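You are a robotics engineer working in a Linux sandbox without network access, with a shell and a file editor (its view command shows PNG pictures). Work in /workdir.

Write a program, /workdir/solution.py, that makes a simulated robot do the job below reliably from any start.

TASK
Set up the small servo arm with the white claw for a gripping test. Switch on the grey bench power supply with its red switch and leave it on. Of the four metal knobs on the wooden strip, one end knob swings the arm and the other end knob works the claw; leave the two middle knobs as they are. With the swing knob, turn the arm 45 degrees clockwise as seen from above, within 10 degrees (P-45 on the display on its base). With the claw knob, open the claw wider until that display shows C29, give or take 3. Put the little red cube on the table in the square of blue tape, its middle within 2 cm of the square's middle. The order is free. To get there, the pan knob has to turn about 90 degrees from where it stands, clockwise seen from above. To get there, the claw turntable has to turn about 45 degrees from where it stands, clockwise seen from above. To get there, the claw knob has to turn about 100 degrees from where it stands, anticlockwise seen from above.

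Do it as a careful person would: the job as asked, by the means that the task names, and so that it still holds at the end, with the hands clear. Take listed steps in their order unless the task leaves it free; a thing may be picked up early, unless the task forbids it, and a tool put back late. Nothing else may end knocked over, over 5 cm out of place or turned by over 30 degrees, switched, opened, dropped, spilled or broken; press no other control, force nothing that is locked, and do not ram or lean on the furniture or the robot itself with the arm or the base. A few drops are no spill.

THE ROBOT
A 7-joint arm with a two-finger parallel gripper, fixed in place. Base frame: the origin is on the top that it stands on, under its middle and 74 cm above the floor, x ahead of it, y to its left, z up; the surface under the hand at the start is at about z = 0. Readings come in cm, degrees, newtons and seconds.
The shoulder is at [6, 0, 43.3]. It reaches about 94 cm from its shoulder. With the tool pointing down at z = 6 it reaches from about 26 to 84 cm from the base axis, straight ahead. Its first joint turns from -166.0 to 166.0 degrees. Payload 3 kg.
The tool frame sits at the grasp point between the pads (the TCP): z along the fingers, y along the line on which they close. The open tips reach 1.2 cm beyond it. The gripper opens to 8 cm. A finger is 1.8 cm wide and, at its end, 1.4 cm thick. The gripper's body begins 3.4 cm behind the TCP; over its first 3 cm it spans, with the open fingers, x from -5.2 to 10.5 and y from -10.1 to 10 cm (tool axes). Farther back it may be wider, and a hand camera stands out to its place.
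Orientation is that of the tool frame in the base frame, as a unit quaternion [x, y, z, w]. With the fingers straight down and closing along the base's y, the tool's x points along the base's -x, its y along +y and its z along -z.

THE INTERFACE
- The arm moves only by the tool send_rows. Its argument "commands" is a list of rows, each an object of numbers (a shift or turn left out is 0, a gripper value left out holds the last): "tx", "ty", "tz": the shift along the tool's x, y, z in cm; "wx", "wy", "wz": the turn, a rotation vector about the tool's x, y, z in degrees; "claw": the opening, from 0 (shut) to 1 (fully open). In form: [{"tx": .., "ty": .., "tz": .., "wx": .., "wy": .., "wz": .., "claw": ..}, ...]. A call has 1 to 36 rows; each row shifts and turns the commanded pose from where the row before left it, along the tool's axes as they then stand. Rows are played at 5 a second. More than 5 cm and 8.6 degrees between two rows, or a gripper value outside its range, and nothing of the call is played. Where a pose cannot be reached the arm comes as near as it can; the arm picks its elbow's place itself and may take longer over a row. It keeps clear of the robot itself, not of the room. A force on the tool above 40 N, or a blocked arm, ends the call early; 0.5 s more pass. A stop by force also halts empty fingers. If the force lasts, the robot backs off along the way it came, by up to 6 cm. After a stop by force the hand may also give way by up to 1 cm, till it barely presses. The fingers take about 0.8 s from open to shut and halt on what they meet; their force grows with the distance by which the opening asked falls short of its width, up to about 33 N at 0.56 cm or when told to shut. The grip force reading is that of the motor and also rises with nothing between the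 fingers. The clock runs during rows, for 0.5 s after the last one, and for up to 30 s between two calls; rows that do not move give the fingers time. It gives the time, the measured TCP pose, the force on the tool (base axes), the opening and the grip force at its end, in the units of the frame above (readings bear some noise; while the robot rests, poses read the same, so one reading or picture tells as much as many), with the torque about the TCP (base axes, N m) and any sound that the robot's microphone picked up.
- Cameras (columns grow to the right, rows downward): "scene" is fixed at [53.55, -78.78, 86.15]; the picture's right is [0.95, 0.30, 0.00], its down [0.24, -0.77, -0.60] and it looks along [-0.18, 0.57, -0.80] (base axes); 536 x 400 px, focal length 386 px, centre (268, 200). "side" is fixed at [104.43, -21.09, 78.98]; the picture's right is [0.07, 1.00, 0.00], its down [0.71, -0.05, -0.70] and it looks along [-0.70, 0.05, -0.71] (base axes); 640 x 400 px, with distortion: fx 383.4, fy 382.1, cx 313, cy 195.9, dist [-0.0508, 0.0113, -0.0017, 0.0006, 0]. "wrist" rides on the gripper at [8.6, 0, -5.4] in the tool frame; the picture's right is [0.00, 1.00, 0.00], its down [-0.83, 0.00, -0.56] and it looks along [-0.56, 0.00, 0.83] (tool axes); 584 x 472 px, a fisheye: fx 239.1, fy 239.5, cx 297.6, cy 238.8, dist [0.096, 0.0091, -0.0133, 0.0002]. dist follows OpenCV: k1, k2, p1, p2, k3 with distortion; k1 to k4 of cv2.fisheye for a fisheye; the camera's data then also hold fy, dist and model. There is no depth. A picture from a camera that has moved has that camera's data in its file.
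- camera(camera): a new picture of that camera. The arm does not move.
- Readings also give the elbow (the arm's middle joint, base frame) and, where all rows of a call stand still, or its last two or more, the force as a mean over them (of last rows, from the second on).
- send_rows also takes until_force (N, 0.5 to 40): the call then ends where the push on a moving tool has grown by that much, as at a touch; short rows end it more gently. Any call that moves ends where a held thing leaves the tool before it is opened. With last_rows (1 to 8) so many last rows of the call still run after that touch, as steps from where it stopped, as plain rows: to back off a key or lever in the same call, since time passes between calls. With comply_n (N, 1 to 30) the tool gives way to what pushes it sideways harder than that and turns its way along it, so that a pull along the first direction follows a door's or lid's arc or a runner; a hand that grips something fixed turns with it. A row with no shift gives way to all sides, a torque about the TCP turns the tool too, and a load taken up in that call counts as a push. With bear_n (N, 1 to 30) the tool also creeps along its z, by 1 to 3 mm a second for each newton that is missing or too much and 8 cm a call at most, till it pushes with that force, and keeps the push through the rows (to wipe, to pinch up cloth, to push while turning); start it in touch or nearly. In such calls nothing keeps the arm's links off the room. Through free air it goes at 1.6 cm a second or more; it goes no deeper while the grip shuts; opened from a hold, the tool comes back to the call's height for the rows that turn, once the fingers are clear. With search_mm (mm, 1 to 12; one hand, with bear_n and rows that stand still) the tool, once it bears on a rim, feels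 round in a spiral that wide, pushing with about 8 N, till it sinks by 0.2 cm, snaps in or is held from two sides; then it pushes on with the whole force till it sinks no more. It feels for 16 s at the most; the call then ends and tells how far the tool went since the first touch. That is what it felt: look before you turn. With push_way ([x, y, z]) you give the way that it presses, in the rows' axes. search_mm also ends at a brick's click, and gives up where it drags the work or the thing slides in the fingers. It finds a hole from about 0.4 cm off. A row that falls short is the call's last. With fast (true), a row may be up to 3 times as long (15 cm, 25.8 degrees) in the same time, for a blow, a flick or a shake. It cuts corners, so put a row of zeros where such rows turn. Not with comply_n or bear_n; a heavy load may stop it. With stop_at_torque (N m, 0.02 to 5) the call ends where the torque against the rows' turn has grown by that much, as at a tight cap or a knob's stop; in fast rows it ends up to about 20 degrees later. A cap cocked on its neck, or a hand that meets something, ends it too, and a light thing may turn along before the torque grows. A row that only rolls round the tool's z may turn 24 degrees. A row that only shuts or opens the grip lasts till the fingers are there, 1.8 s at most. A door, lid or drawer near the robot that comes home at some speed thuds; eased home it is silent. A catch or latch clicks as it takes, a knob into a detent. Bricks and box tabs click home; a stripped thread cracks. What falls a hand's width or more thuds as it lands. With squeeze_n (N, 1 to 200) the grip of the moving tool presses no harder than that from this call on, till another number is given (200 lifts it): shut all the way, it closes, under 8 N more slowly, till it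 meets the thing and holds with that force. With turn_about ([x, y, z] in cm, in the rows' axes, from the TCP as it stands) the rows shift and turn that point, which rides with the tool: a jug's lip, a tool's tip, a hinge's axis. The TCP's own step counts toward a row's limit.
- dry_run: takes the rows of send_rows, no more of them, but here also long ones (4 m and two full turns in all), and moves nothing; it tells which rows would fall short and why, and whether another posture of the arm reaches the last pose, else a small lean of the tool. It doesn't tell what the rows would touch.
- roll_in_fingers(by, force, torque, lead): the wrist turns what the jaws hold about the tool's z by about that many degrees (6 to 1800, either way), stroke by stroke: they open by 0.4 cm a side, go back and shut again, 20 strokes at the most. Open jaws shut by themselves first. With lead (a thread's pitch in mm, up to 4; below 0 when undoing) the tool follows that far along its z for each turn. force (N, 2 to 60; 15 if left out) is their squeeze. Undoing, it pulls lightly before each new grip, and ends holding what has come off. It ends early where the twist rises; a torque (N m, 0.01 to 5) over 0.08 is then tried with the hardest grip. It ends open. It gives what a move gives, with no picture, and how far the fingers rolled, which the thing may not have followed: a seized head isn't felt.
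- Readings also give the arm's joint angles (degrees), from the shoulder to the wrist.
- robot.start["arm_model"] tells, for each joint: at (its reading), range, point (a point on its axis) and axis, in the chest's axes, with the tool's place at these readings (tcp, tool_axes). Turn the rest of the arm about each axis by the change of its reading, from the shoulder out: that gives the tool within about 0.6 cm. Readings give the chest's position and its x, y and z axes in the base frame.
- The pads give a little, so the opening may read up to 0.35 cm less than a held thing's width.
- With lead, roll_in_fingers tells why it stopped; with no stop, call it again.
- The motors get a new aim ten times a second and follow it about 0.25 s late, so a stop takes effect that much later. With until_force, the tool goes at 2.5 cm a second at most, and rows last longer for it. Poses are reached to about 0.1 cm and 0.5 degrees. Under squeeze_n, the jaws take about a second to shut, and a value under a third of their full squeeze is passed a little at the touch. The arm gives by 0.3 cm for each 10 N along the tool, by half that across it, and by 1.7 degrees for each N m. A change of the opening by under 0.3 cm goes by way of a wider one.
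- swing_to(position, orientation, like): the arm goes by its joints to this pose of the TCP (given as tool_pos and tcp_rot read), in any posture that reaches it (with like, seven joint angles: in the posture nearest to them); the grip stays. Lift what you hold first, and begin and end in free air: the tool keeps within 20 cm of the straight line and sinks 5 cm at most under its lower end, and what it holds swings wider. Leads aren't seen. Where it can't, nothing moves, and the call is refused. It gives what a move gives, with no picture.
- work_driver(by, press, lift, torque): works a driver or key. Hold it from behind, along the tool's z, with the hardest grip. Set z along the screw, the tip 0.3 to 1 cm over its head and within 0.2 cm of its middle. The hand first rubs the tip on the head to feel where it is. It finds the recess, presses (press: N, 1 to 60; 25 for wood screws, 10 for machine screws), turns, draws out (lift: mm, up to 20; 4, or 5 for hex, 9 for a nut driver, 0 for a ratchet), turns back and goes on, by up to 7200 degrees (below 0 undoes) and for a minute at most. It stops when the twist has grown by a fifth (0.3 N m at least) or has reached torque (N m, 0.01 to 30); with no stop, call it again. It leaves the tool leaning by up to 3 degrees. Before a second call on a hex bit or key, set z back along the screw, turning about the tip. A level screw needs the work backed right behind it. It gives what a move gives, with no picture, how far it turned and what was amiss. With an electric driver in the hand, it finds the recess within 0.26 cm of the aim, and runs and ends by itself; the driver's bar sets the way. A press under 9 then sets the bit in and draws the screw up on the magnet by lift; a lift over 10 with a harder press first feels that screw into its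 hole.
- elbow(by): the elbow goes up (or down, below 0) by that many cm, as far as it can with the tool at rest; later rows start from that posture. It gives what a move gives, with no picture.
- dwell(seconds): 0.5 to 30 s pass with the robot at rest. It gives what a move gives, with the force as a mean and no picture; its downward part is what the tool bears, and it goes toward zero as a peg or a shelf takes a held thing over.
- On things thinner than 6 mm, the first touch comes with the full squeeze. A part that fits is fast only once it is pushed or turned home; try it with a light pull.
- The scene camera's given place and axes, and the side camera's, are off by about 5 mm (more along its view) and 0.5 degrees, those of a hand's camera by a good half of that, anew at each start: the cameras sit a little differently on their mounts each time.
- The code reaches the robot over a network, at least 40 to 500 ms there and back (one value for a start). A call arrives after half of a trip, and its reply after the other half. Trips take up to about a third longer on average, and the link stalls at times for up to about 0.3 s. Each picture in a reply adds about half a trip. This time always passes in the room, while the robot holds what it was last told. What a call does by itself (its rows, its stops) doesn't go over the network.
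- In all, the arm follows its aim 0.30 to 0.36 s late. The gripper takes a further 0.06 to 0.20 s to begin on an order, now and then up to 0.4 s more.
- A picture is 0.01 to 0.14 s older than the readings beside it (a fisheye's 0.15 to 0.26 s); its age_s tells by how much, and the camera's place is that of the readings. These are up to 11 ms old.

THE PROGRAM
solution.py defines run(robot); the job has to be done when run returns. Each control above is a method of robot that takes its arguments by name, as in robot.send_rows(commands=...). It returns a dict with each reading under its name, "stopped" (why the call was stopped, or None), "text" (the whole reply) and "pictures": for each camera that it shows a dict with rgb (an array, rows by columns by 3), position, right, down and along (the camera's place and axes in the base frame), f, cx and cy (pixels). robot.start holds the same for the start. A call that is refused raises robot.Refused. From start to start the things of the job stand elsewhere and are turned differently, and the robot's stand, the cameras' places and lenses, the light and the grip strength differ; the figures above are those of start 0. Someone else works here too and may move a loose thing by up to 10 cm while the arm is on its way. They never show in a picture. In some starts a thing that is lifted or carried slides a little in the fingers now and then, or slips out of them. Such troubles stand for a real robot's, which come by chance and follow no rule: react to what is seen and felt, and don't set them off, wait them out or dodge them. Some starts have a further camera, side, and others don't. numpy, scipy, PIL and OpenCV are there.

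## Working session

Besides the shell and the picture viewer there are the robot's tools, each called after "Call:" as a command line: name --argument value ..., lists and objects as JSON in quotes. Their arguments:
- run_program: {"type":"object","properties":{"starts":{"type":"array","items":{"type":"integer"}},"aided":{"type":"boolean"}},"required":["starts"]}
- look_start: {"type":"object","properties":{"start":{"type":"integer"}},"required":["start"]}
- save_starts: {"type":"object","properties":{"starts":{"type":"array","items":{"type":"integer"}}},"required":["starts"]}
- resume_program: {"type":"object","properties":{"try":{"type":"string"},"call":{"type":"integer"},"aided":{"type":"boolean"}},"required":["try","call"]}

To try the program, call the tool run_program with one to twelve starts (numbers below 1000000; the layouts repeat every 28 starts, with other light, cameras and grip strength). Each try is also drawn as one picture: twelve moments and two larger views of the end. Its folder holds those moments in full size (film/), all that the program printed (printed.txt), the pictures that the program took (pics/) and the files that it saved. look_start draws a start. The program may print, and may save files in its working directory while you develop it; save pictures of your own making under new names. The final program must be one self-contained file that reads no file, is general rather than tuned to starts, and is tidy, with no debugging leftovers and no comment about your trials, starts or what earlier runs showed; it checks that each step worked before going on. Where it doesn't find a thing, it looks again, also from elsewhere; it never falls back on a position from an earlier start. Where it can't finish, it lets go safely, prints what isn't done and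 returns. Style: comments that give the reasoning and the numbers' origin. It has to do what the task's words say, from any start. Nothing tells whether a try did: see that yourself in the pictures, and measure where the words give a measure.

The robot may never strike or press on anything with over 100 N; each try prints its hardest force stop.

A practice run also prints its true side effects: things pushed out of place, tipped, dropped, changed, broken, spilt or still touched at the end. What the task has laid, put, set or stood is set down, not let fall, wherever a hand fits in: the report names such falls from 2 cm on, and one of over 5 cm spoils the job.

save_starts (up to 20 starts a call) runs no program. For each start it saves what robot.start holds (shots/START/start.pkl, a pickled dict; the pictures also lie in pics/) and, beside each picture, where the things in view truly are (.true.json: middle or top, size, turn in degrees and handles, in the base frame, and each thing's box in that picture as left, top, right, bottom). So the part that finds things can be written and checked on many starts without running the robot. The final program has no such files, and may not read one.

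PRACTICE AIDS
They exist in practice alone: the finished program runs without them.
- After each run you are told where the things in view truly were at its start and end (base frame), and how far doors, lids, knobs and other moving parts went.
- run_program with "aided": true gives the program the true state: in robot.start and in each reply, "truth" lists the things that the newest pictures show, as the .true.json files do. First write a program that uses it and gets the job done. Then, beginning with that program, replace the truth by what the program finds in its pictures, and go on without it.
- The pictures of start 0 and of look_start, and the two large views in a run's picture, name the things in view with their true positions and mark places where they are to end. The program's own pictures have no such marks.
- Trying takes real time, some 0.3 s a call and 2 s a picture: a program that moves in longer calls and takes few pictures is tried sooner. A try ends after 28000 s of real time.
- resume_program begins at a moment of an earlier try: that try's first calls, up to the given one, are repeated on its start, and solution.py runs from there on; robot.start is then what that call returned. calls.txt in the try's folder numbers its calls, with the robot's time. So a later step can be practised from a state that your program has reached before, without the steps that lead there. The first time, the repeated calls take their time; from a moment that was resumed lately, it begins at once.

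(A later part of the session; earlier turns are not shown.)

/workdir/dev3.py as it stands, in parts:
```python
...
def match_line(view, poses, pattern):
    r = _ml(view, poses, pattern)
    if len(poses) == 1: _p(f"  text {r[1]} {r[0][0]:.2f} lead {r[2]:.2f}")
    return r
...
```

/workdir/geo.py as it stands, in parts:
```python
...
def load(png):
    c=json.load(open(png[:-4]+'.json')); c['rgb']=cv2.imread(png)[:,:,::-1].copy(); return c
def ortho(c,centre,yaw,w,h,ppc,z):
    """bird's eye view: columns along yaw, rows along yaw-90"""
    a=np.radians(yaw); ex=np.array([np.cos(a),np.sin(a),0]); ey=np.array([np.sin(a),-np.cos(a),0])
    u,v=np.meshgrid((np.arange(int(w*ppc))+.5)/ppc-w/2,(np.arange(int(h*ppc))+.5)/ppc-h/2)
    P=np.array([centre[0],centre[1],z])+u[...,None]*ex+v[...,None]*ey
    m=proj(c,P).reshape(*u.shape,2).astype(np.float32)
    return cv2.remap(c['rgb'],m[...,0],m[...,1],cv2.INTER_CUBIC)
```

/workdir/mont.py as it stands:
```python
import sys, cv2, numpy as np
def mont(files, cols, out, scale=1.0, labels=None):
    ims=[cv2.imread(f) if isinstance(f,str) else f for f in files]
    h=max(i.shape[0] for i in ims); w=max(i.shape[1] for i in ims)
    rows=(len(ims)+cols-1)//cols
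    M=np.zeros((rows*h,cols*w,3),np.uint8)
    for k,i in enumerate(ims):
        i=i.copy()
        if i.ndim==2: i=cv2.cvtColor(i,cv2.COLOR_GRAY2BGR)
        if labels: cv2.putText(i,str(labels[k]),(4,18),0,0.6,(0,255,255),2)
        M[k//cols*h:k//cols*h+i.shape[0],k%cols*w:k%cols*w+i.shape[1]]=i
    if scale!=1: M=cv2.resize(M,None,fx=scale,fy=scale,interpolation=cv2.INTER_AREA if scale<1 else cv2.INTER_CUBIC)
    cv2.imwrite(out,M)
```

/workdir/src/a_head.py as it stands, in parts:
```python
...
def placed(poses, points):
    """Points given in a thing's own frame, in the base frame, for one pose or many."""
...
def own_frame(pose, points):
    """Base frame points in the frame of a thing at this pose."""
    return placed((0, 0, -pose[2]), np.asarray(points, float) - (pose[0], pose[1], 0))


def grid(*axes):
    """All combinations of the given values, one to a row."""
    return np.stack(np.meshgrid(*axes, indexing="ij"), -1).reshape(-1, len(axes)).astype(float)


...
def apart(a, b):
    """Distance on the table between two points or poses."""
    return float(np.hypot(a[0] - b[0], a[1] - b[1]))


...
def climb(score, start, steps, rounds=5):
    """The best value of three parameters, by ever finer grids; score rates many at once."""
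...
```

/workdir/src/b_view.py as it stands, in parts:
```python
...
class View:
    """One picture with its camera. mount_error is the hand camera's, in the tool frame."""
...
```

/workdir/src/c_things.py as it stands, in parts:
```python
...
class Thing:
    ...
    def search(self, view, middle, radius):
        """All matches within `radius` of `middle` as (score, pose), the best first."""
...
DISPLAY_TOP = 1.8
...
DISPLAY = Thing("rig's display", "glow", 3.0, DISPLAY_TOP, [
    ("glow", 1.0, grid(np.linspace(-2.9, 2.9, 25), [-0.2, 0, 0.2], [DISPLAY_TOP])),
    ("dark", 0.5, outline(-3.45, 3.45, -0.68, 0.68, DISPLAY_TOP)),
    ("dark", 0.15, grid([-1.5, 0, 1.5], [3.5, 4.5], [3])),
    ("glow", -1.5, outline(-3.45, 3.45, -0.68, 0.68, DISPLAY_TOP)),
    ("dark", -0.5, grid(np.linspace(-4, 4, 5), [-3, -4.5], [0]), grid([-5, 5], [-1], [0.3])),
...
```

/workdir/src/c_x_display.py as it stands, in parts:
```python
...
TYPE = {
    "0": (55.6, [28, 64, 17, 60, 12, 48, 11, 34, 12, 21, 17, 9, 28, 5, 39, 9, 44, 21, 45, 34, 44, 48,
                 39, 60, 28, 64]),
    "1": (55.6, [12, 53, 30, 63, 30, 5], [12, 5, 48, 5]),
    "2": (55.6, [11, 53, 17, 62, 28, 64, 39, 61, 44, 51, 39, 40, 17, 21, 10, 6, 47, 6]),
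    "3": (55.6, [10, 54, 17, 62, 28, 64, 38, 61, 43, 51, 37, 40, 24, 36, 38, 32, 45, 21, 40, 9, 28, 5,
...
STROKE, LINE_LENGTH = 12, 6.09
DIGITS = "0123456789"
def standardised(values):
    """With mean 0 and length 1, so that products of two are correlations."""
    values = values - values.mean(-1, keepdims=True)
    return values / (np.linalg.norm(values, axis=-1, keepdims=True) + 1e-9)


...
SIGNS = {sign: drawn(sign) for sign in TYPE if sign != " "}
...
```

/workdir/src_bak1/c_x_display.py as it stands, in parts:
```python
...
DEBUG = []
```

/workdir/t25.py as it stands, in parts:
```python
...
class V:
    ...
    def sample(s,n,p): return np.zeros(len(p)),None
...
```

```bash
cd /workdir; cat dev3.py; cat audit.py; cat t11.py; cat lib.py; ls runs; ls runs/011_start62 runs/011_start62/pics
```

```text
import time as _time
np.set_printoptions(suppress=True, precision=2)
_LOG = open("trace.txt", "w")
def _p(*a):
    print(*a, file=_LOG, flush=True)
def _wrap(cls, name, show):
    f = getattr(cls, name)
    def g(self, *a, **k):
        try:
            r = f(self, *a, **k)
        except Exception as e:
            _p("!!", name, repr(e)); raise
        _p(show(self, r, *a, **k)); return r
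    setattr(cls, name, g)
_wrap(Arm, "swing", lambda s, r, q: f"      swing {r} {q.round()} dq {np.abs(q - s.posture).max():.1f} {s.position} {s.chain.judge(s.posture[None], s.room)[1]}")
_wrap(Arm, "feel", lambda s, r, p, *a, **k: f"        feel {s.position} err {s.position - p} {s.posture.round()} {s.chain.judge(s.posture[None], s.room)[1]} {s.stopped or ''}")
_wrap(Arm, "set_fingers", lambda s, r, *a: f"        fingers {a} -> {s.opening}")
_wrap(Arm, "roll", lambda s, r, d: f"    roll {d:.0f} {s.opening} {s.position} {s.posture.round()} {s.stopped or ''}")
_wrap(Arm, "go", lambda s, r, *a, **k: f"    go {r.position} {r.facing:.0f} {r.lean} {r.dislike:.0f}")
_wrap(Job, "matches", lambda s, r, t, v, *a: f"  matches {t.name} {len(v)} " + " ".join(f"{m[0]:.2f}{m[1]}" for m in r[:3]))
_wrap(Job, "read_values", lambda s, r: f"values {s.values} {s.values_read}")
_wrap(Job, "switch_on", lambda s, r: f"on; mount {s.mount_error} {s.mount_fit:.2f}")
_wrap(Job, "turn_knob", lambda s, r, a, d: f"knob {a} {d:.0f}")
_wrap(Job, "pick_cube", lambda s, r, *a: f"picked {s.arm.opening}")
_wrap(Job, "carry_cube", lambda s, r, *a: f"carried {s.arm.position} {s.arm.opening}")
_wrap(Job, "plan_cube", lambda s, r, c, *a: f"plan {c} pan {r.pan} grip {r.grip.facing:.0f} {r.grip.lean} {r.grip.dislike:.0f} landing {r.landing.facing:.0f} {r.landing.lean} hops {len(r.postures)}")
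_ml = match_line
def match_line(view, poses, pattern):
    r = _ml(view, poses, pattern)
    if len(poses) == 1: _p(f"  text {r[1]} {r[0][0]:.2f} lead {r[2]:.2f}")
    return r
_sa = View.sample
def _sample(self, name, points):
    r = _sa(self, name, points)
    if name == "glow" and np.shape(points) == SUPPLY_DISPLAY.shape: _p(f"  lit {r[0].mean():.2f}")
    return r
View.sample = _sample
import sys,re,glob,os
for run in sorted(sum([glob.glob(f'runs/{a}_start*') for a in sys.argv[1:]],[])):
    T=open(run+'/trace.txt').read().split('\n')
    cl=[float(re.findall(r'\[\s*(-?[\d.]+)\s*\]',l)[-1]) for l in T if (' swing True' in l or ' feel ' in l) and re.findall(r'\[\s*(-?[\d.]+)\s*\]',l)]
    tx=[(float(l.split()[2]),float(l.split()[4])) for l in T if l.startswith('  text')]
    dq=[float(re.search(r'dq ([\d.]+)',l)[1]) for l in T if ' swing True' in l]
    print(run[5:],'side' if os.path.exists(run+'/pics/000_side.png') else 'NOSIDE','clear %.1f'%min(cl),'dq %.0f'%max(dq),'refused',sum('swing False' in l for l in T),'text %.2f/%.2f'%(min(t[0] for t in tx),min(t[1] for t in tx)),'lit',[l.split()[1] for l in T if l.startswith('  lit')],'noway',sum(l.startswith('!! go') for l in T))
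    print('   ',' '.join(l.split()[1] if l.startswith('  text') else '(%s %s w%s)'%('roll',l.split()[1],l.split()[2]) for l in T if l.startswith('  text') or l.startswith('    roll')))
    for l in T:
        if l.startswith('plan') or (l.startswith('!!') and not l.startswith('!! go')): print('   ',l[:170])
from lib import *
ME=np.array((-0.09,0.13,-0.07)); ME1=np.array((-0.058,0.25,-0.416))
P=[(load(f'runs/006_start0/pics/{n:03d}_wrist.png'),ME,t) for n,t in zip((46,50,124,127,185,189,240,244,300,303,39),['P0T0R0C18']*2+['P35T0R0C24']*2+['P56T0R0C15']*2+['P8T0R0C4']*2+['P-24T0R0C1']*2+['P0T0R0C18'])]
P+=[(pickle.load(open(f'runs/{n}.pkl','rb')),ME1,t) for n,t in (('004_start1/d0','P0T0R0C18'),('004_start1/d1','P0T0R0C18'),('005_start1/d0','P-44T0R0C29'),('005_start1/d1','P-44T0R0C29'),('005_start1/d2','P-44T0R0C29'))]
rng=np.random.default_rng(0)
for c,me,t in P:
    o=''
    for blur,noise in ((0,0),(0.8,5)):
        c=dict(c)
        if blur: c['rgb']=np.clip(cv2.GaussianBlur(c['rgb'].astype('f4'),(0,0),blur)+rng.normal(0,noise,c['rgb'].shape),0,255).astype('u1')
        v=View(c,me); s,p=DISPLAY.search(v,(46.5,-34.5),10)[0]; t0=time.time(); read_display(v,p); d=DEBUG[-1]
        o+=f' | {s:.2f} {p-(46.5,-34.8,0)} {d[0]:12s} {"" if d[0]==t else "WRONG"} {d[1]:.2f} ({d[4]:.2f}) lead {d[2]:.3f} {d[3]-(46.5,-34.8,0)} {time.time()-t0:.1f}s'
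    print(o)
import glob as _g, sys, time, pickle
exec(''.join(open(f).read() for f in sorted(_g.glob('/workdir/src/[a-f]_*.py'))))
from geo import load, start
from mont import mont
np.set_printoptions(suppress=True,precision=2,linewidth=220)
003_start1
004_start1
005_start1
006_start0
007_start0
007_start11
007_start23
008_start11
008_start23
009_start31
009_start34
009_start38
009_start42
011_start28
011_start32
011_start37
011_start59
011_start62
011_start70
runs/011_start62:
calls.txt
film
film.png
pics
printed.txt
solution.py
trace.txt

runs/011_start62/pics:
000_scene.json
000_scene.png
000_side.json
000_side.png
000_wrist.json
000_wrist.png
002_wrist.json
002_wrist.png
003_scene.json
003_scene.png
004_side.json
004_side.png
007_wrist.json
007_wrist.png
008_scene.json
008_scene.png
009_side.json
009_side.png
015_wrist.json
015_wrist.png
022_wrist.json
022_wrist.png
035_wrist.json
035_wrist.png
037_wrist.json
037_wrist.png
038_scene.json
038_scene.png
039_side.json
039_side.png
045_wrist.json
045_wrist.png
050_wrist.json
050_wrist.png
052_wrist.json
052_wrist.png
053_scene.json
053_scene.png
054_side.json
054_side.png
064_wrist.json
064_wrist.png
070_wrist.json
070_wrist.png
097_wrist.json
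097_wrist.png
102_wrist.json
102_wrist.png
111_wrist.json
111_wrist.png
117_wrist.json
117_wrist.png
136_wrist.json
136_wrist.png
141_wrist.json
141_wrist.png
147_wrist.json
147_wrist.png
153_wrist.json
153_wrist.png
161_wrist.json
161_wrist.png
170_wrist.json
170_wrist.png
191_wrist.json
191_wrist.png
196_wrist.json
196_wrist.png
198_wrist.json
198_wrist.png
199_scene.json
199_scene.png
200_side.json
200_side.png
205_wrist.json
205_wrist.png
207_wrist.json
207_wrist.png
208_scene.json
208_scene.png
209_side.json
209_side.png
212_wrist.json
212_wrist.png
218_wrist.json
218_wrist.png
223_wrist.json
223_wrist.png
241_wrist.json
241_wrist.png
245_wrist.json
245_wrist.png
253_wrist.json
253_wrist.png
258_wrist.json
258_wrist.png
274_wrist.json
274_wrist.png
278_wrist.json
278_wrist.png
282_wrist.json
282_wrist.png
287_wrist.json
287_wrist.png
308_wrist.json
308_wrist.png
314_wrist.json
314_wrist.png
318_wrist.json
318_wrist.png
325_wrist.json
325_wrist.png
331_wrist.json
331_wrist.png
348_wrist.json
348_wrist.png
352_wrist.json
352_wrist.png
359_wrist.json
359_wrist.png
365_wrist.json
365_wrist.png
381_wrist.json
381_wrist.png
385_wrist.json
385_wrist.png
389_wrist.json
389_wrist.png
392_wrist.json
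392_wrist.png
396_wrist.json
396_wrist.png
401_wrist.json
401_wrist.png
```

```bash
cd /workdir; grep -n -E "text|rig's display|values|mount|knob -?[0-9]" runs/011_start62/trace.txt | cut -c1-170; echo; grep -n -E "text|rig's display|values|mount|knob -?[0-9]" runs/011_start70/trace.txt | cut -c1-170; cat geo.py mont.py | head -70
```

```text
27:on; mount [ 0.21 -0.13  0.07] 0.87
28:  matches rig's display 3 0.97[33.78 37.21 89.75] 0.80[17.34 82.85 99.75] 0.72[34.73 37.73 93.75]
33:  matches rig's display 1 1.52[34.71 36.54 88.5 ]
37:  matches rig's display 1 1.41[34.78 36.45 89.  ]
38:  text P0T0R0C18 0.94 lead 0.07
39:values {'P': 0, 'T': 0, 'R': 0, 'C': 18} True
67:knob 4.8 96
74:  matches rig's display 1 1.52[34.68 36.54 89.5 ]
78:  matches rig's display 1 1.43[34.75 36.52 88.75]
79:  text P0T0R0C29 0.93 lead 0.09
80:values {'P': 0, 'T': 0, 'R': 0, 'C': 29} True
104:knob -4.8 -90
109:  matches rig's display 1 1.49[34.69 36.56 89.25]
113:  matches rig's display 1 1.44[34.75 36.56 88.25]
114:  text P26T0R0C29 0.72 lead 0.01
119:  matches rig's display 1 1.43[34.75 36.58 87.75]
120:  text P26T0R0C29 0.72 lead 0.02
125:  matches rig's display 1 1.41[34.73 36.54 89.25]
126:  text P-26T0R0C29 0.87 lead 0.05
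127:values {'P': -26, 'T': 0, 'R': 0, 'C': 29} True
157:knob -4.8 -38
162:  matches rig's display 1 1.24[34.71 36.41 89.  ]
166:  matches rig's display 1 1.39[34.77 36.62 89.5 ]
167:  text P-44T0R0C29 0.89 lead 0.08
168:values {'P': -44, 'T': 0, 'R': 0, 'C': 29} True
201:knob -4.8 105
206:  matches rig's display 1 1.51[34.69 36.54 88.5 ]
210:  matches rig's display 1 1.40[34.74 36.47 89.  ]
211:  text P7T0R0C29 0.92 lead 0.09
212:values {'P': 7, 'T': 0, 'R': 0, 'C': 29} True
236:knob -4.8 86
239:  matches rig's display 1 1.54[34.7  36.49 89.25]
243:  matches rig's display 1 1.44[34.72 36.4  89.5 ]
244:  text P49T0R0C29 0.92 lead 0.08
245:values {'P': 49, 'T': 0, 'R': 0, 'C': 29} True
279:  matches rig's display 1 1.54[34.72 36.53 88.5 ]
283:  matches rig's display 1 1.44[34.74 36.43 89.75]
284:  text P49T0R0C29 0.92 lead 0.09
285:values {'P': 49, 'T': 0, 'R': 0, 'C': 29} True
311:knob -4.8 -105
314:  matches rig's display 1 1.48[34.7  36.45 90.  ]
318:  matches rig's display 1 1.38[34.72 36.43 90.  ]
319:  text P-1T0R0C29 0.92 lead 0.08
320:values {'P': -1, 'T': 0, 'R': 0, 'C': 29} True
345:knob -4.8 -88
348:  matches rig's display 1 1.20[34.72 36.4  89.75]
352:  matches rig's display 1 1.41[34.74 36.36 89.75]
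353:  text P-45T0R0C29 0.89 lead 0.08
354:values {'P': -45, 'T': 0, 'R': 0, 'C': 29} True
361:  matches rig's display 1 1.23[34.74 36.38 88.25]
365:  matches rig's display 1 1.41[34.75 36.38 89.75]
366:  text P-45T0R0C29 0.88 lead 0.08
367:values {'P': -45, 'T': 0, 'R': 0, 'C': 29} True

24:on; mount [-0.58  0.06  0.09] 0.93
25:  matches rig's display 3 1.37[ 44.13 -34.91   0.25] 0.96[ 47.27 -34.04  -2.75] 0.81[ 92.96 -17.24   9.25]
30:  matches rig's display 1 1.48[ 46.39 -34.7    0.5 ]
34:  matches rig's display 1 1.32[ 46.11 -34.76  -1.  ]
35:  text P-6T0R0C1 0.62 lead 0.00
40:  matches rig's display 1 1.34[ 46.35 -34.74  -1.25]
41:  text P0T0R0C18 0.96 lead 0.09
42:values {'P': 0, 'T': 0, 'R': 0, 'C': 18} True
66:knob 4.8 96
71:  matches rig's display 1 1.50[ 46.41 -34.7   -0.25]
75:  matches rig's display 1 1.34[ 46.56 -34.72  -1.  ]
76:  text P0T0R0C29 0.95 lead 0.10
77:values {'P': 0, 'T': 0, 'R': 0, 'C': 29} True
102:knob -4.8 -90
107:  matches rig's display 1 1.38[ 46.25 -34.76  -0.25]
111:  matches rig's display 1 1.31[ 46.53 -34.77   0.  ]
112:  text P-42T0R0C29 0.92 lead 0.09
113:values {'P': -42, 'T': 0, 'R': 0, 'C': 29} True
149:  matches rig's display 1 1.35[ 46.28 -34.74  -0.5 ]
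153:  matches rig's display 1 1.32[ 46.41 -34.74   0.75]
154:  text P-42T0R0C29 0.92 lead 0.08
155:values {'P': -42, 'T': 0, 'R': 0, 'C': 29} True
import numpy as np, cv2, json, pickle
def K(c): return np.array([[c['f'],0,c['cx']],[0,c.get('fy',c['f']),c['cy']],[0,0,1.]])
def Rc(c): return np.array([c['right'],c['down'],c['along']],float).T
def rays(c,px):
    px=np.asarray(px,float).reshape(-1,1,2)
    if c.get('model')=='fisheye': n=cv2.fisheye.undistortPoints(px,K(c),np.array(c['dist'],float))
    else: n=cv2.undistortPoints(px,K(c),np.array(c.get('dist',[0,0,0,0,0]),float))
    n=n.reshape(-1,2); d=np.c_[n,np.ones(len(n))]@Rc(c).T
    return d/np.linalg.norm(d,axis=1,keepdims=True)
def onz(c,px,z):
    d=rays(c,px); p=np.array(c['position'],float)
    return p+d*((z-p[2])/d[:,2:3])
def proj(c,P):
    q=(np.asarray(P,float).reshape(-1,3)-np.array(c['position']))@Rc(c)
    if c.get('model')=='fisheye':
        r=np.hypot(q[:,0],q[:,1]); t=np.arctan2(r,q[:,2]); k=c['dist']
        td=t*(1+k[0]*t**2+k[1]*t**4+k[2]*t**6+k[3]*t**8)
        n=q[:,:2]*(td/np.maximum(r,1e-9))[:,None]
        return n*[c['f'],c['fy']]+[c['cx'],c['cy']]
    return cv2.projectPoints(q,np.zeros(3),np.zeros(3),K(c),np.array(c.get('dist',[0,0,0,0,0]),float))[0].reshape(-1,2)
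def start(s): return pickle.load(open(f'shots/{s}/start.pkl','rb'))
def load(png):
    c=json.load(open(png[:-4]+'.json')); c['rgb']=cv2.imread(png)[:,:,::-1].copy(); return c
def ortho(c,centre,yaw,w,h,ppc,z):
    """bird's eye view: columns along yaw, rows along yaw-90"""
    a=np.radians(yaw); ex=np.array([np.cos(a),np.sin(a),0]); ey=np.array([np.sin(a),-np.cos(a),0])
    u,v=np.meshgrid((np.arange(int(w*ppc))+.5)/ppc-w/2,(np.arange(int(h*ppc))+.5)/ppc-h/2)
    P=np.array([centre[0],centre[1],z])+u[...,None]*ex+v[...,None]*ey
    m=proj(c,P).reshape(*u.shape,2).astype(np.float32)
    return cv2.remap(c['rgb'],m[...,0],m[...,1],cv2.INTER_CUBIC)
import sys, cv2, numpy as np
def mont(files, cols, out, scale=1.0, labels=None):
    ims=[cv2.imread(f) if isinstance(f,str) else f for f in files]
    h=max(i.shape[0] for i in ims); w=max(i.shape[1] for i in ims)
    rows=(len(ims)+cols-1)//cols
    M=np.zeros((rows*h,cols*w,3),np.uint8)
    for k,i in enumerate(ims):
        i=i.copy()
        if i.ndim==2: i=cv2.cvtColor(i,cv2.COLOR_GRAY2BGR)
        if labels: cv2.putText(i,str(labels[k]),(4,18),0,0.6,(0,255,255),2)
        M[k//cols*h:k//cols*h+i.shape[0],k%cols*w:k%cols*w+i.shape[1]]=i
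    if scale!=1: M=cv2.resize(M,None,fx=scale,fy=scale,interpolation=cv2.INTER_AREA if scale<1 else cv2.INTER_CUBIC)
    cv2.imwrite(out,M)
```

```bash
cd /workdir; cat > t30.py <<'E'
from lib import *
import geo
ims=[];L=[]
for run,ns,pose in (('011_start62',(153,161,170,196),(34.75,36.5,89)),('011_start70',None,(46.4,-34.75,0))):
    import glob,os
    fs=sorted(glob.glob(f'runs/{run}/pics/*_wrist.png'))
    for f in fs:
        c=load(f); e=np.array(c['position'])
        if abs(e[2]-13.2)<0.6 and apart(e,pose)<9:
            o=geo.ortho(c,pose,pose[2],9,2.4,70,1.8); ims.append(o[:,:,::-1]); L.append(run[-2:]+' '+os.path.basename(f)[:3])
mont(ims,2,'v/disp.png',labels=L)
print(L)
E
python3 t30.py
```

```text
['62 050', '62 052', '62 102', '62 141', '62 147', '62 153', '62 196', '62 198', '62 245', '62 278', '62 318', '62 352', '62 385', '62 396', '70 045', '70 052', '70 054', '70 097', '70 137', '70 139', '70 186']
```

View /workdir/v/disp.png

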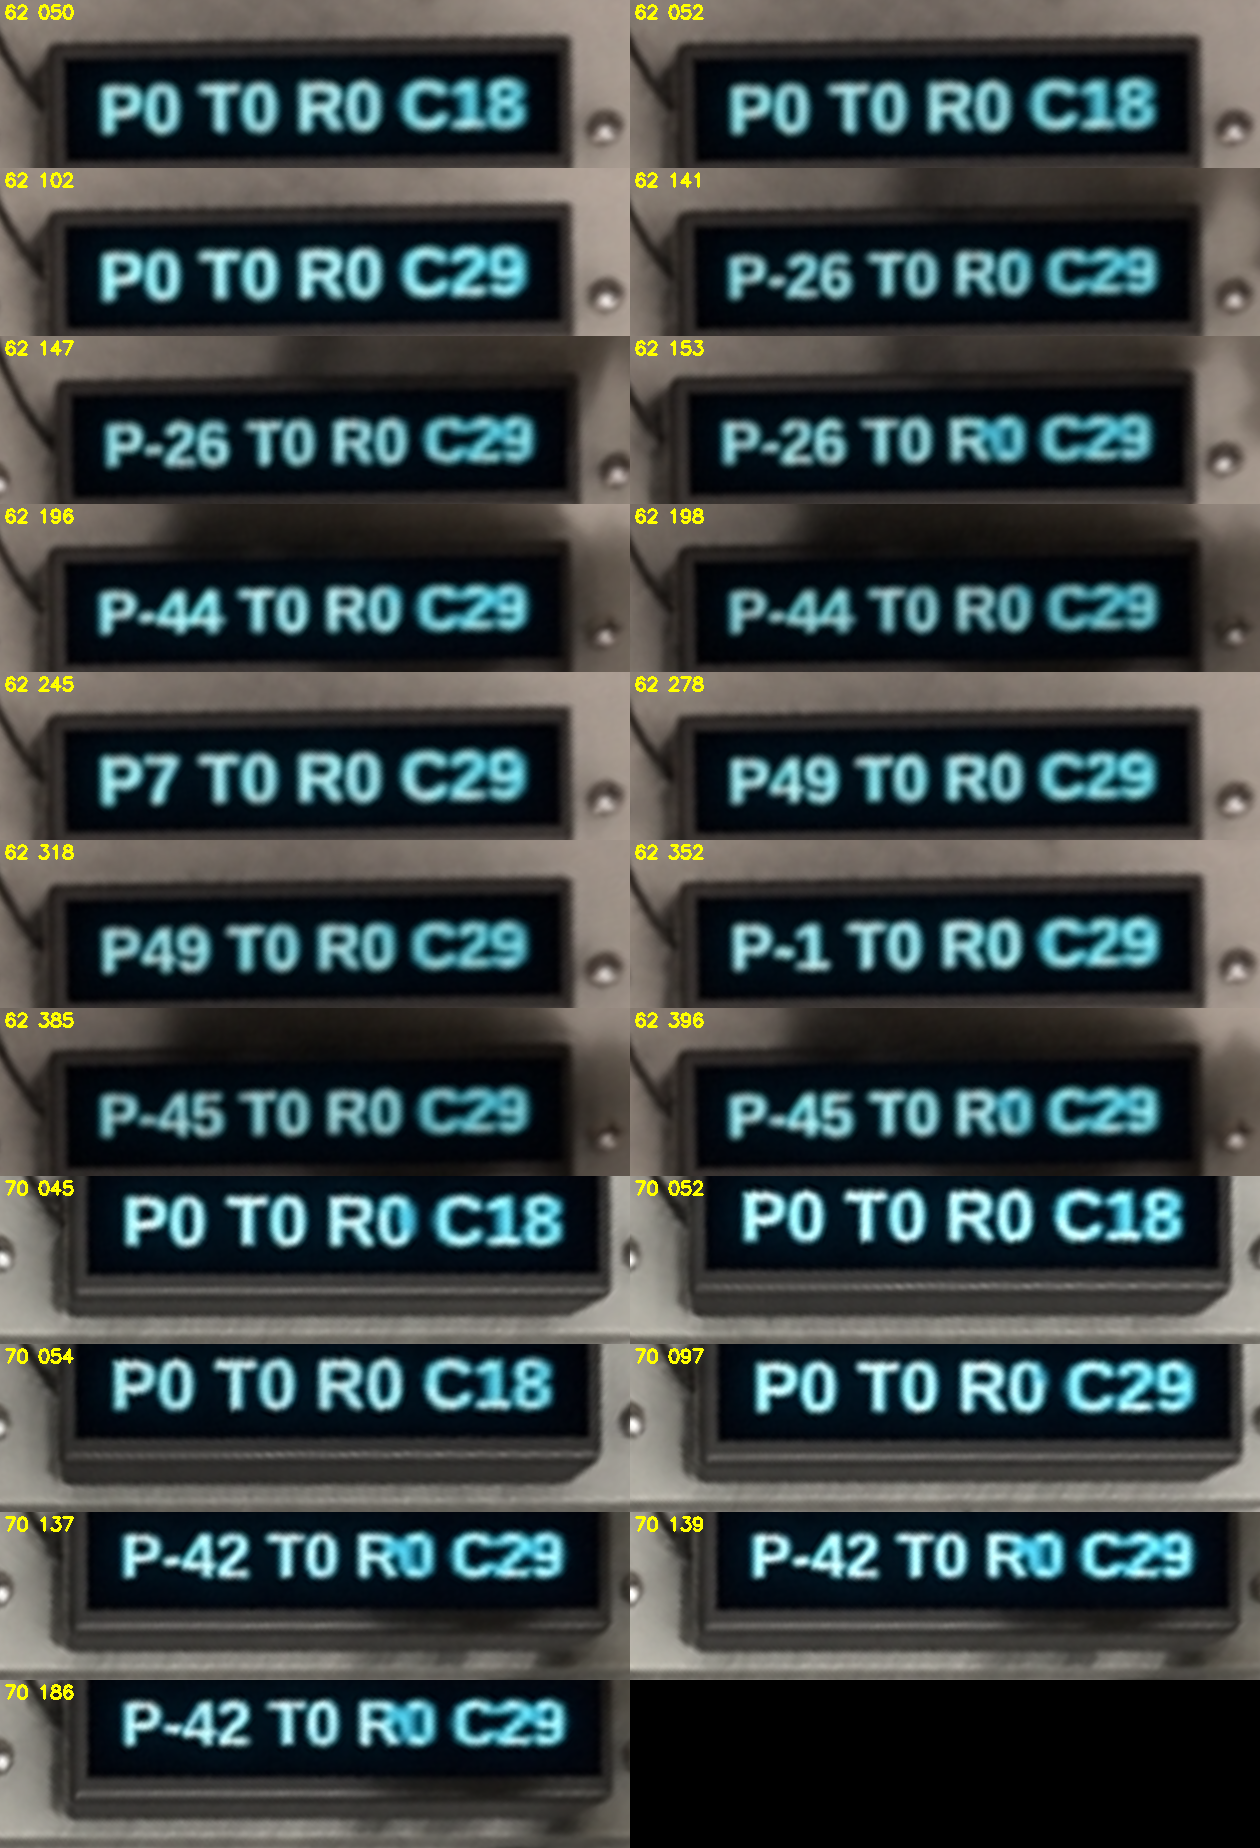

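```bash
cd /workdir; cat > t31.py <<'E'
# collect all close display pictures from the unaided runs, with mount error and fitted pose
from lib import *
import glob,os,re
out=[]
for run in sorted(glob.glob('runs/011_start*')+glob.glob('runs/009_start*')):
    T=open(run+'/trace.txt').read() if os.path.exists(run+'/trace.txt') else ''
    m=re.search(r'mount \[([^\]]*)\]',T)
    if not m: print('skip',run); continue
    me=np.array(m[1].split(),float)
    ps=[np.array(x.split(),float) for x in re.findall(r"matches rig's display 1 [\d.]+\[([^\]]*)\]",T)]
    pose=np.median(ps,0)
    for f in sorted(glob.glob(f'{run}/pics/*_wrist.png')):
        c=load(f); e=np.array(c['position'])
        if abs(e[2]-13.2)<0.6 and apart(e,pose)<9:
            v=View(c,me); ms=DISPLAY.search(v,pose,3)
            if ms: out.append((f,me,ms[0][1]))
pickle.dump(out,open('v/disp_set.pkl','wb')); print(len(out))
E
python3 t31.py
cat > t32.py <<'E'
from lib import *
S=pickle.load(open('v/disp_set.pkl','rb'))
numbers = ("#", "##", "-#", "-##")
patterns = [f"P{p} T{t} R{r} C{c}" for p, t, r, c in itertools.product(numbers, numbers, numbers, numbers[:2])]
for f,me,d in S:
    if not any(k in f for k in ('62/pics/141','62/pics/147','62/pics/153','70/pics/045','70/pics/052')): continue
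    v=View(load(f),me)
    near = d + placed((0, 0, d[2]), grid([-0.12, 0, 0.12], [-0.1, 0, 0.1], [0]))
    P=sorted(patterns,key=lambda p:-match_line(v,near,p)[0].max())
    print(f,d)
    for p in P[:8]:
        pose,s=climb(lambda q: match_line(v,q,p)[0],d,(0.08,0.08,1),3)
        print('   ',p,'%.2f'%match_line(v,near,p)[0].max(),'%.2f'%s,own_frame(d,(*pose[:2],0))[:2],pose[2]-d[2],match_line(v,pose[None],p)[1:])
E
python3 t32.py
```

```text
87
runs/011_start62/pics/141_wrist.png [34.76 36.54 88.5 ]
    P-## T# R# C## 0.57 0.89 [-0.06 -0.04] 1.25 ('P-26T0R0C29', np.float64(0.05553141508271686))
    P# T## R# C## 0.57 0.69 [ 0.04 -0.04] 1.5 ('P4T70R0C29', np.float64(0.018510216555681747))
    P## T# R# C## 0.56 0.71 [ 0.08 -0.04] 1.5 ('P26T0R0C29', np.float64(0.0006031766014230611))
    P-## T# R-# C# 0.56 0.66 [-0.12 -0.04] 1.25 ('P-26T0R-0C9', np.float64(0.018084199787540167))
    P## T# R## C# 0.55 0.67 [ 0.1  -0.04] 1.25 ('P26T0R04C6', np.float64(0.005352768144174291))
    P## T## R# C# 0.54 0.65 [ 0.14 -0.04] 1.25 ('P26T04R4C6', np.float64(0.036943104932555926))
    P-## T# R## C# 0.52 0.80 [-0.06 -0.04] 1.25 ('P-26T0R04C9', np.float64(0.055531415082723856))
    P-## T-## R# C# 0.51 0.64 [-0.02 -0.04] 1.25 ('P-26T-16R4C9', np.float64(0.01724834478716397))
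runs/011_start62/pics/147_wrist.png [34.78 36.56 87.75]
    P## T# R# C## 0.54 0.70 [ 0.08 -0.02] 2.25 ('P06T0R0C29', np.float64(0.01218940990684858))
    P## T# R## C# 0.54 0.66 [ 0.12 -0.02] 2.25 ('P26T0R94C1', np.float64(0.002023535384550579))
    P-## T# R-# C# 0.53 0.65 [-0.12 -0.02] 2.25 ('P-26T0R-0C9', np.float64(0.022536325858400486))
    P-## T# R# C## 0.53 0.89 [-0.04 -0.02] 2.0 ('P-26T0R0C29', np.float64(0.0422338846038659))
    P-## T## R# C# 0.51 0.70 [-0.04 -0.02] 2.0 ('P-26T04R4C9', np.float64(0.04223388460386113))
    P-## T# R## C# 0.51 0.81 [-0.04 -0.02] 2.0 ('P-26T0R04C9', np.float64(0.0422338846038659))
    P-## T-## R# C# 0.51 0.64 [-0.02 -0.02] 2.0 ('P-26T-17R4C9', np.float64(0.025418420858708823))
    P## T## R# C# 0.51 0.64 [ 0.14 -0.01] 2.25 ('P26T04R4C1', np.float64(0.03306132382359106))
runs/011_start62/pics/153_wrist.png [34.76 36.52 89.25]
    P-## T# R# C## 0.68 0.88 [-0.06 -0.02] 0.5 ('P-26T0R0C29', np.float64(0.04726579279093379))
    P## T# R# C## 0.64 0.71 [ 0.1  -0.02] 0.75 ('P26T0R9C26', np.float64(0.00888686942430017))
    P# T## R# C## 0.63 0.69 [ 0.06 -0.02] 0.75 ('P0T70R0C29', np.float64(0.03962178665434335))
    P## T# R## C# 0.62 0.67 [ 0.12 -0.02] 0.75 ('P26T0R34C1', np.float64(0.004281252297697935))
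    P-## T# R-# C## 0.62 0.66 [ 0.   -0.02] 0.5 ('P-26T0R-1C29', np.float64(0.01936387738177059))
    P-## T# R## C# 0.61 0.79 [-0.06 -0.02] 0.5 ('P-26T0R04C9', np.float64(0.047265792790933014))
    P-## T-# R# C## 0.60 0.67 [-0.04 -0.02] 0.5 ('P-26T-1R3C29', np.float64(0.03174659958568382))
    P-## T# R-# C# 0.60 0.67 [-0.12 -0.02] 0.5 ('P-26T0R-0C9', np.float64(0.018368349413467322))
runs/011_start70/pics/045_wrist.png [ 46.56 -34.76  -1.  ]
    P# T# R# C## 0.81 0.95 [-0.14 -0.02] 1.25 ('P0T0R0C18', np.float64(0.08283538962130399))
    P# T# R## C# 0.71 0.82 [-0.14 -0.04] 1.0 ('P0T0R04C8', np.float64(0.047501132196216656))
    P# T## R# C# 0.61 0.71 [-0.12 -0.04] 1.0 ('P0T04R4C8', np.float64(0.03435295594549337))
    P# T-# R# C## 0.51 0.59 [-0.12 -0.02] 1.25 ('P0T-1R1C18', np.float64(0.06977908765297103))
    P# T-# R-# C# 0.51 0.59 [-0.12 -0.02] 1.0 ('P0T-6R-4C8', np.float64(0.04328656912139167))
    P# T-## R# C# 0.51 0.58 [-0.12 -0.02] 1.0 ('P0T-17R4C8', np.float64(0.037587546860793464))
    P# T# R-## C# 0.50 0.60 [-0.06 -0.02] 1.0 ('P0T0R-11C5', np.float64(0.0049158776899005385))
    P-## T# R# C# 0.50 0.56 [-0.14 -0.02] 1.0 ('P-67T7R4C8', np.float64(0.022808139913450765))
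runs/011_start70/pics/052_wrist.png [ 46.56 -34.74  -1.5 ]
    P# T# R# C## 0.73 0.95 [-0.12 -0.04] 1.75 ('P0T0R0C18', np.float64(0.08359968950241203))
    P# T# R## C# 0.68 0.82 [-0.12 -0.04] 1.5 ('P0T0R04C8', np.float64(0.07384233315916966))
    P# T## R# C# 0.59 0.69 [-0.12 -0.06] 1.5 ('P0T04R4C8', np.float64(0.05026603442927535))
    P# T-# R-# C# 0.50 0.59 [-0.12 -0.04] 1.5 ('P0T-6R-4C8', np.float64(0.03982597956460493))
    P# T-## R# C# 0.48 0.58 [-0.12 -0.04] 1.5 ('P0T-17R4C8', np.float64(0.06334522512835605))
    P# T-# R# C## 0.47 0.61 [-0.12 -0.04] 1.75 ('P0T-1R1C18', np.float64(0.06914303177165304))
    P# T# R-## C# 0.46 0.59 [-0.06 -0.04] 1.5 ('P0T0R-11C5', np.float64(0.0010313572928375425))
    P-## T# R# C# 0.46 0.56 [-0.14 -0.04] 1.5 ('P-67T7R4C8', np.float64(0.005679794829882234))
```

```bash
cd /workdir; cp -r src src_bak2; python3 - <<'E'
s=open('src/c_x_display.py').read()
i=s.index('def match_line')
s=s[:i]+'''def match_line(view, poses, pattern):
    """For each sign of a line such as "P-## T# R# C##": its choices, and their fits by pose."""
    edges = np.cumsum([0] + [TYPE[sign.replace("#", "0")][0] for sign in pattern])
    cells = []
    for sign, left in zip(pattern, edges):
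        if sign != " ":
            choices = DIGITS if sign == "#" else sign
            # The line is centred in the display, and the signs are 69 high.
            flat = (SIGNS[choices[0]][0] + (left - edges[-1] / 2, -34.5)) * LINE_LENGTH / edges[-1]
            points = np.c_[flat, np.full(len(flat), DISPLAY_TOP)]
            seen = standardised(view.sample("green", placed(poses, points))[0])
            cells.append((choices, seen @ np.array([SIGNS[choice][1] for choice in choices]).T))
    return cells


def read_display(view, pose):
    """The displayed values by their letters, or None where they can't be told for sure."""
    def fit(poses, pattern):
        return np.mean([fits.max(1) for _, fits in match_line(view, poses, pattern)], axis=0)

    numbers = ("#", "##", "-#", "-##")
    patterns = [f"P{p} T{t} R{r} C{c}" for p, t, r, c in
                itertools.product(numbers, numbers, numbers, numbers[:2])]
    # The display's frame gives the line's place only to 4 mm along it. Even a wrong pattern
    # finds the line's height and slant, so that the second round picks the right one.
    for _ in range(2):
        slid = pose + placed((0, 0, pose[2]), grid(np.arange(-0.45, 0.46, 0.05), [0], [0]))
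        scores = np.array([fit(slid, pattern) for pattern in patterns])
        best, shift = np.unravel_index(np.argmax(scores), scores.shape)
        pose, _ = climb(lambda poses: fit(poses, patterns[best]), slid[shift], (0.06, 0.06, 1), 3)
    cells = [(choices, fits[0]) for choices, fits in match_line(view, pose[None], patterns[best])]
    worst = min(fits.max() for _, fits in cells)
    lead = min(np.diff(np.sort(fits))[-1] for choices, fits in cells if choices == DIGITS)
    text = "".join(choices[np.argmax(fits)] for choices, fits in cells)
    DEBUG.append((text, worst, lead, np.mean([fits.max() for _, fits in cells])))
    if worst < 0.6 or lead < 0.02:
        return None
    return {letter: int(number) for letter, number in re.findall(r"([PTRC])(-?\\d+)", text)}
'''
open('src/c_x_display.py','w').write(s)
E
cat > t33.py <<'E'
from lib import *
import lib
lib.DEBUG=D=[]
S=pickle.load(open('v/disp_set.pkl','rb'))
rng=np.random.default_rng(int(sys.argv[1]))
for f,me,d in S[int(sys.argv[1])::2]:
    c=load(f); o=''; t0=time.time()
    for blur,noise,off in ((0,0,0),(0,0,1),(0.8,5,1)):
        k=dict(c)
        if blur: k['rgb']=np.clip(cv2.GaussianBlur(c['rgb'].astype('f4'),(0,0),blur)+rng.normal(0,noise,c['rgb'].shape),0,255).astype('u1')
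        p=d+off*np.r_[placed((0,0,d[2]),(rng.uniform(-.35,.35),rng.uniform(-.1,.1),0))[:2],rng.uniform(-2,2)]
        r=read_display(View(k,me),p); x=D[-1]
        if not off: ref=x[0]
        o+=f' | {x[0] if x[0]!=ref or not off else "=":12s} {x[1]:.2f} {x[2]:.2f} {x[3]:.2f} {"" if r else "REJ"}'
    print(f[5:-10].replace('/pics',''),o,'%.1f'%((time.time()-t0)/3),flush=True)
E
(python3 t33.py 0 > o1.txt &  python3 t33.py 1 > o2.txt; wait); sort o1.txt o2.txt
```

```text
009_start31/045  | P0T0R0C18    0.93 0.08 0.96  | =            0.93 0.07 0.95  | =            0.88 0.06 0.93  1.5
009_start31/047  | P0T0R0C18    0.93 0.08 0.96  | =            0.93 0.07 0.95  | =            0.89 0.06 0.93  1.4
009_start31/089  | P0T0R0C27    0.93 0.09 0.95  | =            0.93 0.10 0.95  | =            0.87 0.06 0.93  1.4
009_start31/127  | P0T0R0C29    0.93 0.09 0.95  | =            0.91 0.09 0.95  | =            0.86 0.06 0.92  1.4
009_start31/163  | P-41T0R0C29  0.85 0.08 0.93  | =            0.84 0.08 0.93  | =            0.80 0.05 0.89  1.4
009_start31/197  | P-44T0R0C29  0.82 0.10 0.92  | =            0.85 0.09 0.93  | =            0.78 0.08 0.89  1.4
009_start31/199  | P-44T0R0C29  0.82 0.09 0.92  | =            0.82 0.09 0.92  | =            0.79 0.08 0.89  1.4
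009_start31/245  | P-44T0R0C29  0.84 0.10 0.92  | =            0.81 0.10 0.92  | =            0.78 0.07 0.89  1.4
009_start34/038  | P0T0R0C18    0.91 0.08 0.94  | =            0.92 0.08 0.94  | =            0.87 0.07 0.92  1.4
009_start34/040  | P0T0R0C18    0.91 0.08 0.95  | =            0.90 0.08 0.94  | =            0.89 0.07 0.92  1.4
009_start34/083  | P0T0R0C29    0.90 0.09 0.94  | =            0.91 0.09 0.94  | =            0.86 0.08 0.91  1.5
009_start34/118  | P-34T0R0C29  0.83 0.08 0.91  | =            0.84 0.08 0.91  | =            0.78 0.07 0.88  1.4
009_start34/153  | P-32T0R0C29  0.82 0.08 0.91  | =            0.82 0.08 0.91  | =            0.79 0.08 0.88  1.4
009_start34/190  | P-32T0R0C29  0.81 0.08 0.91  | =            0.80 0.08 0.91  | =            0.78 0.07 0.88  1.4
009_start34/225  | P-34T0R0C29  0.80 0.09 0.90  | =            0.79 0.09 0.90  | =            0.77 0.06 0.87  1.4
009_start34/261  | P-33T0R0C29  0.82 0.08 0.91  | =            0.81 0.08 0.91  | =            0.76 0.06 0.87  1.4
009_start34/295  | P-33T0R0C29  0.81 0.09 0.91  | =            0.83 0.09 0.90  | =            0.75 0.07 0.87  1.5
009_start34/325  | P-33T0R0C29  0.82 0.09 0.91  | =            0.80 0.08 0.91  | =            0.75 0.07 0.88  1.4
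009_start34/358  | P-32T0R0C29  0.81 0.08 0.91  | =            0.83 0.08 0.91  | =            0.78 0.07 0.88  1.5
009_start34/390  | P-32T0R0C29  0.82 0.07 0.92  | =            0.81 0.07 0.91  | =            0.77 0.07 0.88  1.4
009_start34/423  | P-31T0R0C29  0.81 0.08 0.91  | =            0.82 0.08 0.91  | =            0.77 0.07 0.87  1.4
009_start34/456  | P-45T0R0C29  0.83 0.09 0.91  | =            0.81 0.09 0.91  | =            0.77 0.05 0.88  1.4
009_start34/458  | P-45T0R0C29  0.81 0.09 0.91  | =            0.82 0.09 0.91  | =            0.78 0.05 0.87  1.5
009_start34/567  | P14T0R0C29   0.89 0.10 0.93  | =            0.89 0.10 0.93  | =            0.85 0.07 0.90  1.4
009_start34/593  | P51T0R0C29   0.89 0.10 0.94  | =            0.89 0.10 0.93  | =            0.86 0.08 0.90  1.4
009_start34/647  | P51T0R0C29   0.89 0.10 0.94  | =            0.89 0.10 0.94  | =            0.84 0.08 0.90  1.5
009_start34/679  | P-1T0R0C29   0.89 0.07 0.93  | =            0.89 0.07 0.93  | =            0.84 0.04 0.90  1.4
009_start34/708  | P-45T0R0C29  0.80 0.08 0.90  | =            0.82 0.08 0.90  | =            0.77 0.04 0.87  1.5
009_start34/719  | P-45T0R0C29  0.81 0.09 0.91  | =            0.81 0.09 0.91  | =            0.76 0.05 0.87  1.4
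009_start38/042  | P0T0R0C18    0.91 0.07 0.94  | =            0.91 0.07 0.94  | =            0.87 0.05 0.90  1.4
009_start38/044  | P0T0R0C18    0.91 0.07 0.94  | =            0.91 0.08 0.93  | =            0.88 0.06 0.91  1.4
009_start38/093  | P0T0R0C29    0.91 0.09 0.93  | =            0.91 0.09 0.94  | =            0.87 0.07 0.91  1.4
009_start38/131  | P-44T0R0C29  0.81 0.09 0.90  | =            0.82 0.09 0.90  | =            0.77 0.07 0.87  1.4
009_start38/133  | P-44T0R0C29  0.81 0.09 0.90  | =            0.81 0.09 0.91  | =            0.77 0.07 0.87  1.5
009_start38/186  | P-44T0R0C29  0.83 0.09 0.90  | =            0.82 0.09 0.90  | =            0.76 0.05 0.86  1.5
009_start42/040  | P0T0R0C18    0.92 0.08 0.95  | =            0.92 0.08 0.95  | =            0.90 0.06 0.94  1.4
009_start42/042  | P0T0R0C18    0.90 0.07 0.95  | =            0.92 0.07 0.95  | =            0.89 0.05 0.94  1.4
009_start42/096  | P0T0R0C29    0.91 0.12 0.95  | =            0.93 0.11 0.95  | =            0.89 0.09 0.93  1.5
009_start42/137  | P-45T0R0C29  0.87 0.09 0.94  | =            0.87 0.08 0.94  | =            0.83 0.07 0.92  1.5
009_start42/140  | P-45T0R0C29  0.87 0.09 0.94  | =            0.87 0.09 0.94  | =            0.83 0.06 0.91  1.5
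009_start42/218  | P-45T0R0C29  0.88 0.09 0.94  | =            0.87 0.10 0.94  | =            0.84 0.06 0.92  1.5
011_start28/046  | P0T0R0C18    0.91 0.07 0.93  | =            0.91 0.07 0.94  | =            0.87 0.05 0.90  1.4
011_start28/048  | P0T0R0C18    0.90 0.08 0.93  | =            0.90 0.06 0.93  | =            0.88 0.05 0.91  1.3
011_start28/088  | P0T0R0C29    0.88 0.06 0.92  | =            0.89 0.07 0.92  | =            0.84 0.04 0.89  1.4
011_start28/126  | P-42T0R0C29  0.83 0.07 0.89  | =            0.82 0.08 0.90  | =            0.77 0.04 0.86  1.4
011_start28/128  | P-42T0R0C29  0.82 0.08 0.90  | =            0.83 0.07 0.90  | =            0.76 0.05 0.86  1.4
011_start28/185  | P-42T0R0C29  0.83 0.08 0.90  | =            0.83 0.08 0.90  | =            0.76 0.04 0.86  1.4
011_start32/043  | P0T0R0C18    0.90 0.07 0.92  | =            0.89 0.07 0.92  | =            0.86 0.05 0.89  1.4
011_start32/045  | P0T0R0C18    0.90 0.08 0.92  | =            0.89 0.07 0.92  | =            0.86 0.05 0.89  1.4
011_start32/090  | P0T0R0C29    0.88 0.09 0.92  | =            0.88 0.09 0.92  | =            0.82 0.07 0.88  1.4
011_start32/128  | P-42T0R0C29  0.80 0.08 0.87  | =            0.80 0.08 0.87  | =            0.75 0.04 0.83  1.4
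011_start32/130  | P-42T0R0C29  0.80 0.08 0.87  | =            0.78 0.08 0.87  | =            0.73 0.03 0.83  1.5
011_start32/181  | P-42T0R0C29  0.79 0.07 0.88  | =            0.79 0.07 0.87  | =            0.74 0.02 0.84  1.4
011_start37/044  | P0T0R0C18    0.91 0.08 0.95  | =            0.92 0.08 0.95  | =            0.89 0.06 0.92  1.4
011_start37/046  | P0T0R0C18    0.91 0.08 0.95  | =            0.93 0.08 0.95  | =            0.87 0.06 0.93  1.4
011_start37/087  | P0T0R0C27    0.92 0.08 0.95  | =            0.92 0.08 0.96  | =            0.89 0.06 0.93  1.4
011_start37/126  | P0T0R0C29    0.93 0.09 0.95  | =            0.91 0.08 0.95  | =            0.88 0.06 0.92  1.4
011_start37/164  | P-42T0R0C29  0.85 0.08 0.93  | =            0.87 0.09 0.93  | =            0.81 0.05 0.89  1.4
011_start37/166  | P-42T0R0C29  0.86 0.08 0.93  | =            0.86 0.07 0.93  | =            0.82 0.07 0.89  1.5
011_start37/227  | P-42T0R0C29  0.86 0.09 0.93  | =            0.85 0.10 0.93  | =            0.81 0.06 0.89  1.5
011_start59/043  | P0T0R0C18    0.87 0.06 0.91  | =            0.88 0.07 0.91  | =            0.82 0.03 0.88  1.4
011_start59/045  | P0T0R0C18    0.87 0.07 0.91  | =            0.87 0.06 0.91  | =            0.82 0.03 0.88  1.4
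011_start59/090  | P0T0R0C29    0.88 0.06 0.91  | =            0.88 0.06 0.91  | =            0.84 0.03 0.88  1.4
011_start59/131  | P-42T0R0C29  0.78 0.08 0.87  | =            0.79 0.08 0.87  | =            0.75 0.05 0.83  1.5
011_start59/133  | P-42T0R0C29  0.78 0.08 0.87  | =            0.76 0.08 0.87  | =            0.74 0.05 0.83  1.5
011_start59/197  | P-42T0R0C29  0.78 0.08 0.86  | =            0.77 0.08 0.86  | =            0.74 0.05 0.83  1.5
011_start62/050  | P0T0R0C18    0.91 0.08 0.94  | =            0.91 0.07 0.94  | =            0.88 0.06 0.91  1.4
011_start62/052  | P0T0R0C18    0.91 0.08 0.94  | =            0.92 0.07 0.94  | =            0.89 0.06 0.91  1.4
011_start62/102  | P0T0R0C29    0.90 0.09 0.94  | =            0.89 0.09 0.93  | =            0.87 0.07 0.91  1.4
011_start62/141  | P-26T0R0C29  0.79 0.06 0.89  | =            0.80 0.06 0.90  | =            0.78 0.06 0.86  1.5
011_start62/147  | P-26T0R0C29  0.79 0.04 0.89  | =            0.79 0.04 0.89  | =            0.78 0.04 0.86  1.4
011_start62/153  | P-26T0R0C29  0.80 0.05 0.88  | =            0.76 0.05 0.88  | =            0.74 0.05 0.85  1.4
011_start62/196  | P-44T0R0C29  0.80 0.08 0.90  | =            0.80 0.07 0.90  | =            0.76 0.07 0.87  1.4
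011_start62/198  | P-44T0R0C29  0.79 0.07 0.90  | =            0.82 0.08 0.90  | =            0.76 0.07 0.87  1.4
011_start62/245  | P7T0R0C29    0.90 0.09 0.94  | =            0.91 0.09 0.93  | =            0.85 0.08 0.91  1.4
011_start62/278  | P49T0R0C29   0.89 0.10 0.92  | =            0.88 0.08 0.93  | =            0.84 0.07 0.89  1.4
011_start62/318  | P49T0R0C29   0.88 0.08 0.92  | =            0.88 0.09 0.93  | =            0.84 0.06 0.89  1.4
011_start62/352  | P-1T0R0C29   0.87 0.09 0.93  | =            0.89 0.09 0.93  | =            0.82 0.07 0.89  1.4
011_start62/385  | P-45T0R0C29  0.81 0.08 0.89  | =            0.80 0.09 0.89  | =            0.76 0.06 0.86  1.4
011_start62/396  | P-45T0R0C29  0.80 0.08 0.89  | =            0.77 0.09 0.88  | =            0.77 0.05 0.85  1.3
011_start70/045  | P0T0R0C18    0.93 0.07 0.95  | =            0.92 0.06 0.95  | =            0.91 0.05 0.93  1.4
011_start70/052  | P0T0R0C18    0.93 0.09 0.96  | =            0.93 0.08 0.96  | =            0.91 0.07 0.94  1.4
011_start70/054  | P0T0R0C18    0.93 0.09 0.96  | =            0.93 0.08 0.96  | =            0.92 0.07 0.94  1.4
011_start70/097  | P0T0R0C29    0.93 0.11 0.96  | =            0.93 0.10 0.96  | =            0.88 0.09 0.93  1.4
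011_start70/137  | P-42T0R0C29  0.85 0.09 0.93  | =            0.85 0.09 0.93  | =            0.80 0.07 0.89  1.4
011_start70/139  | P-42T0R0C29  0.86 0.09 0.93  | =            0.85 0.09 0.93  | =            0.80 0.06 0.89  1.4
011_start70/186  | P-42T0R0C29  0.83 0.08 0.92  | =            0.84 0.08 0.92  | =            0.80 0.06 0.89  1.3
```

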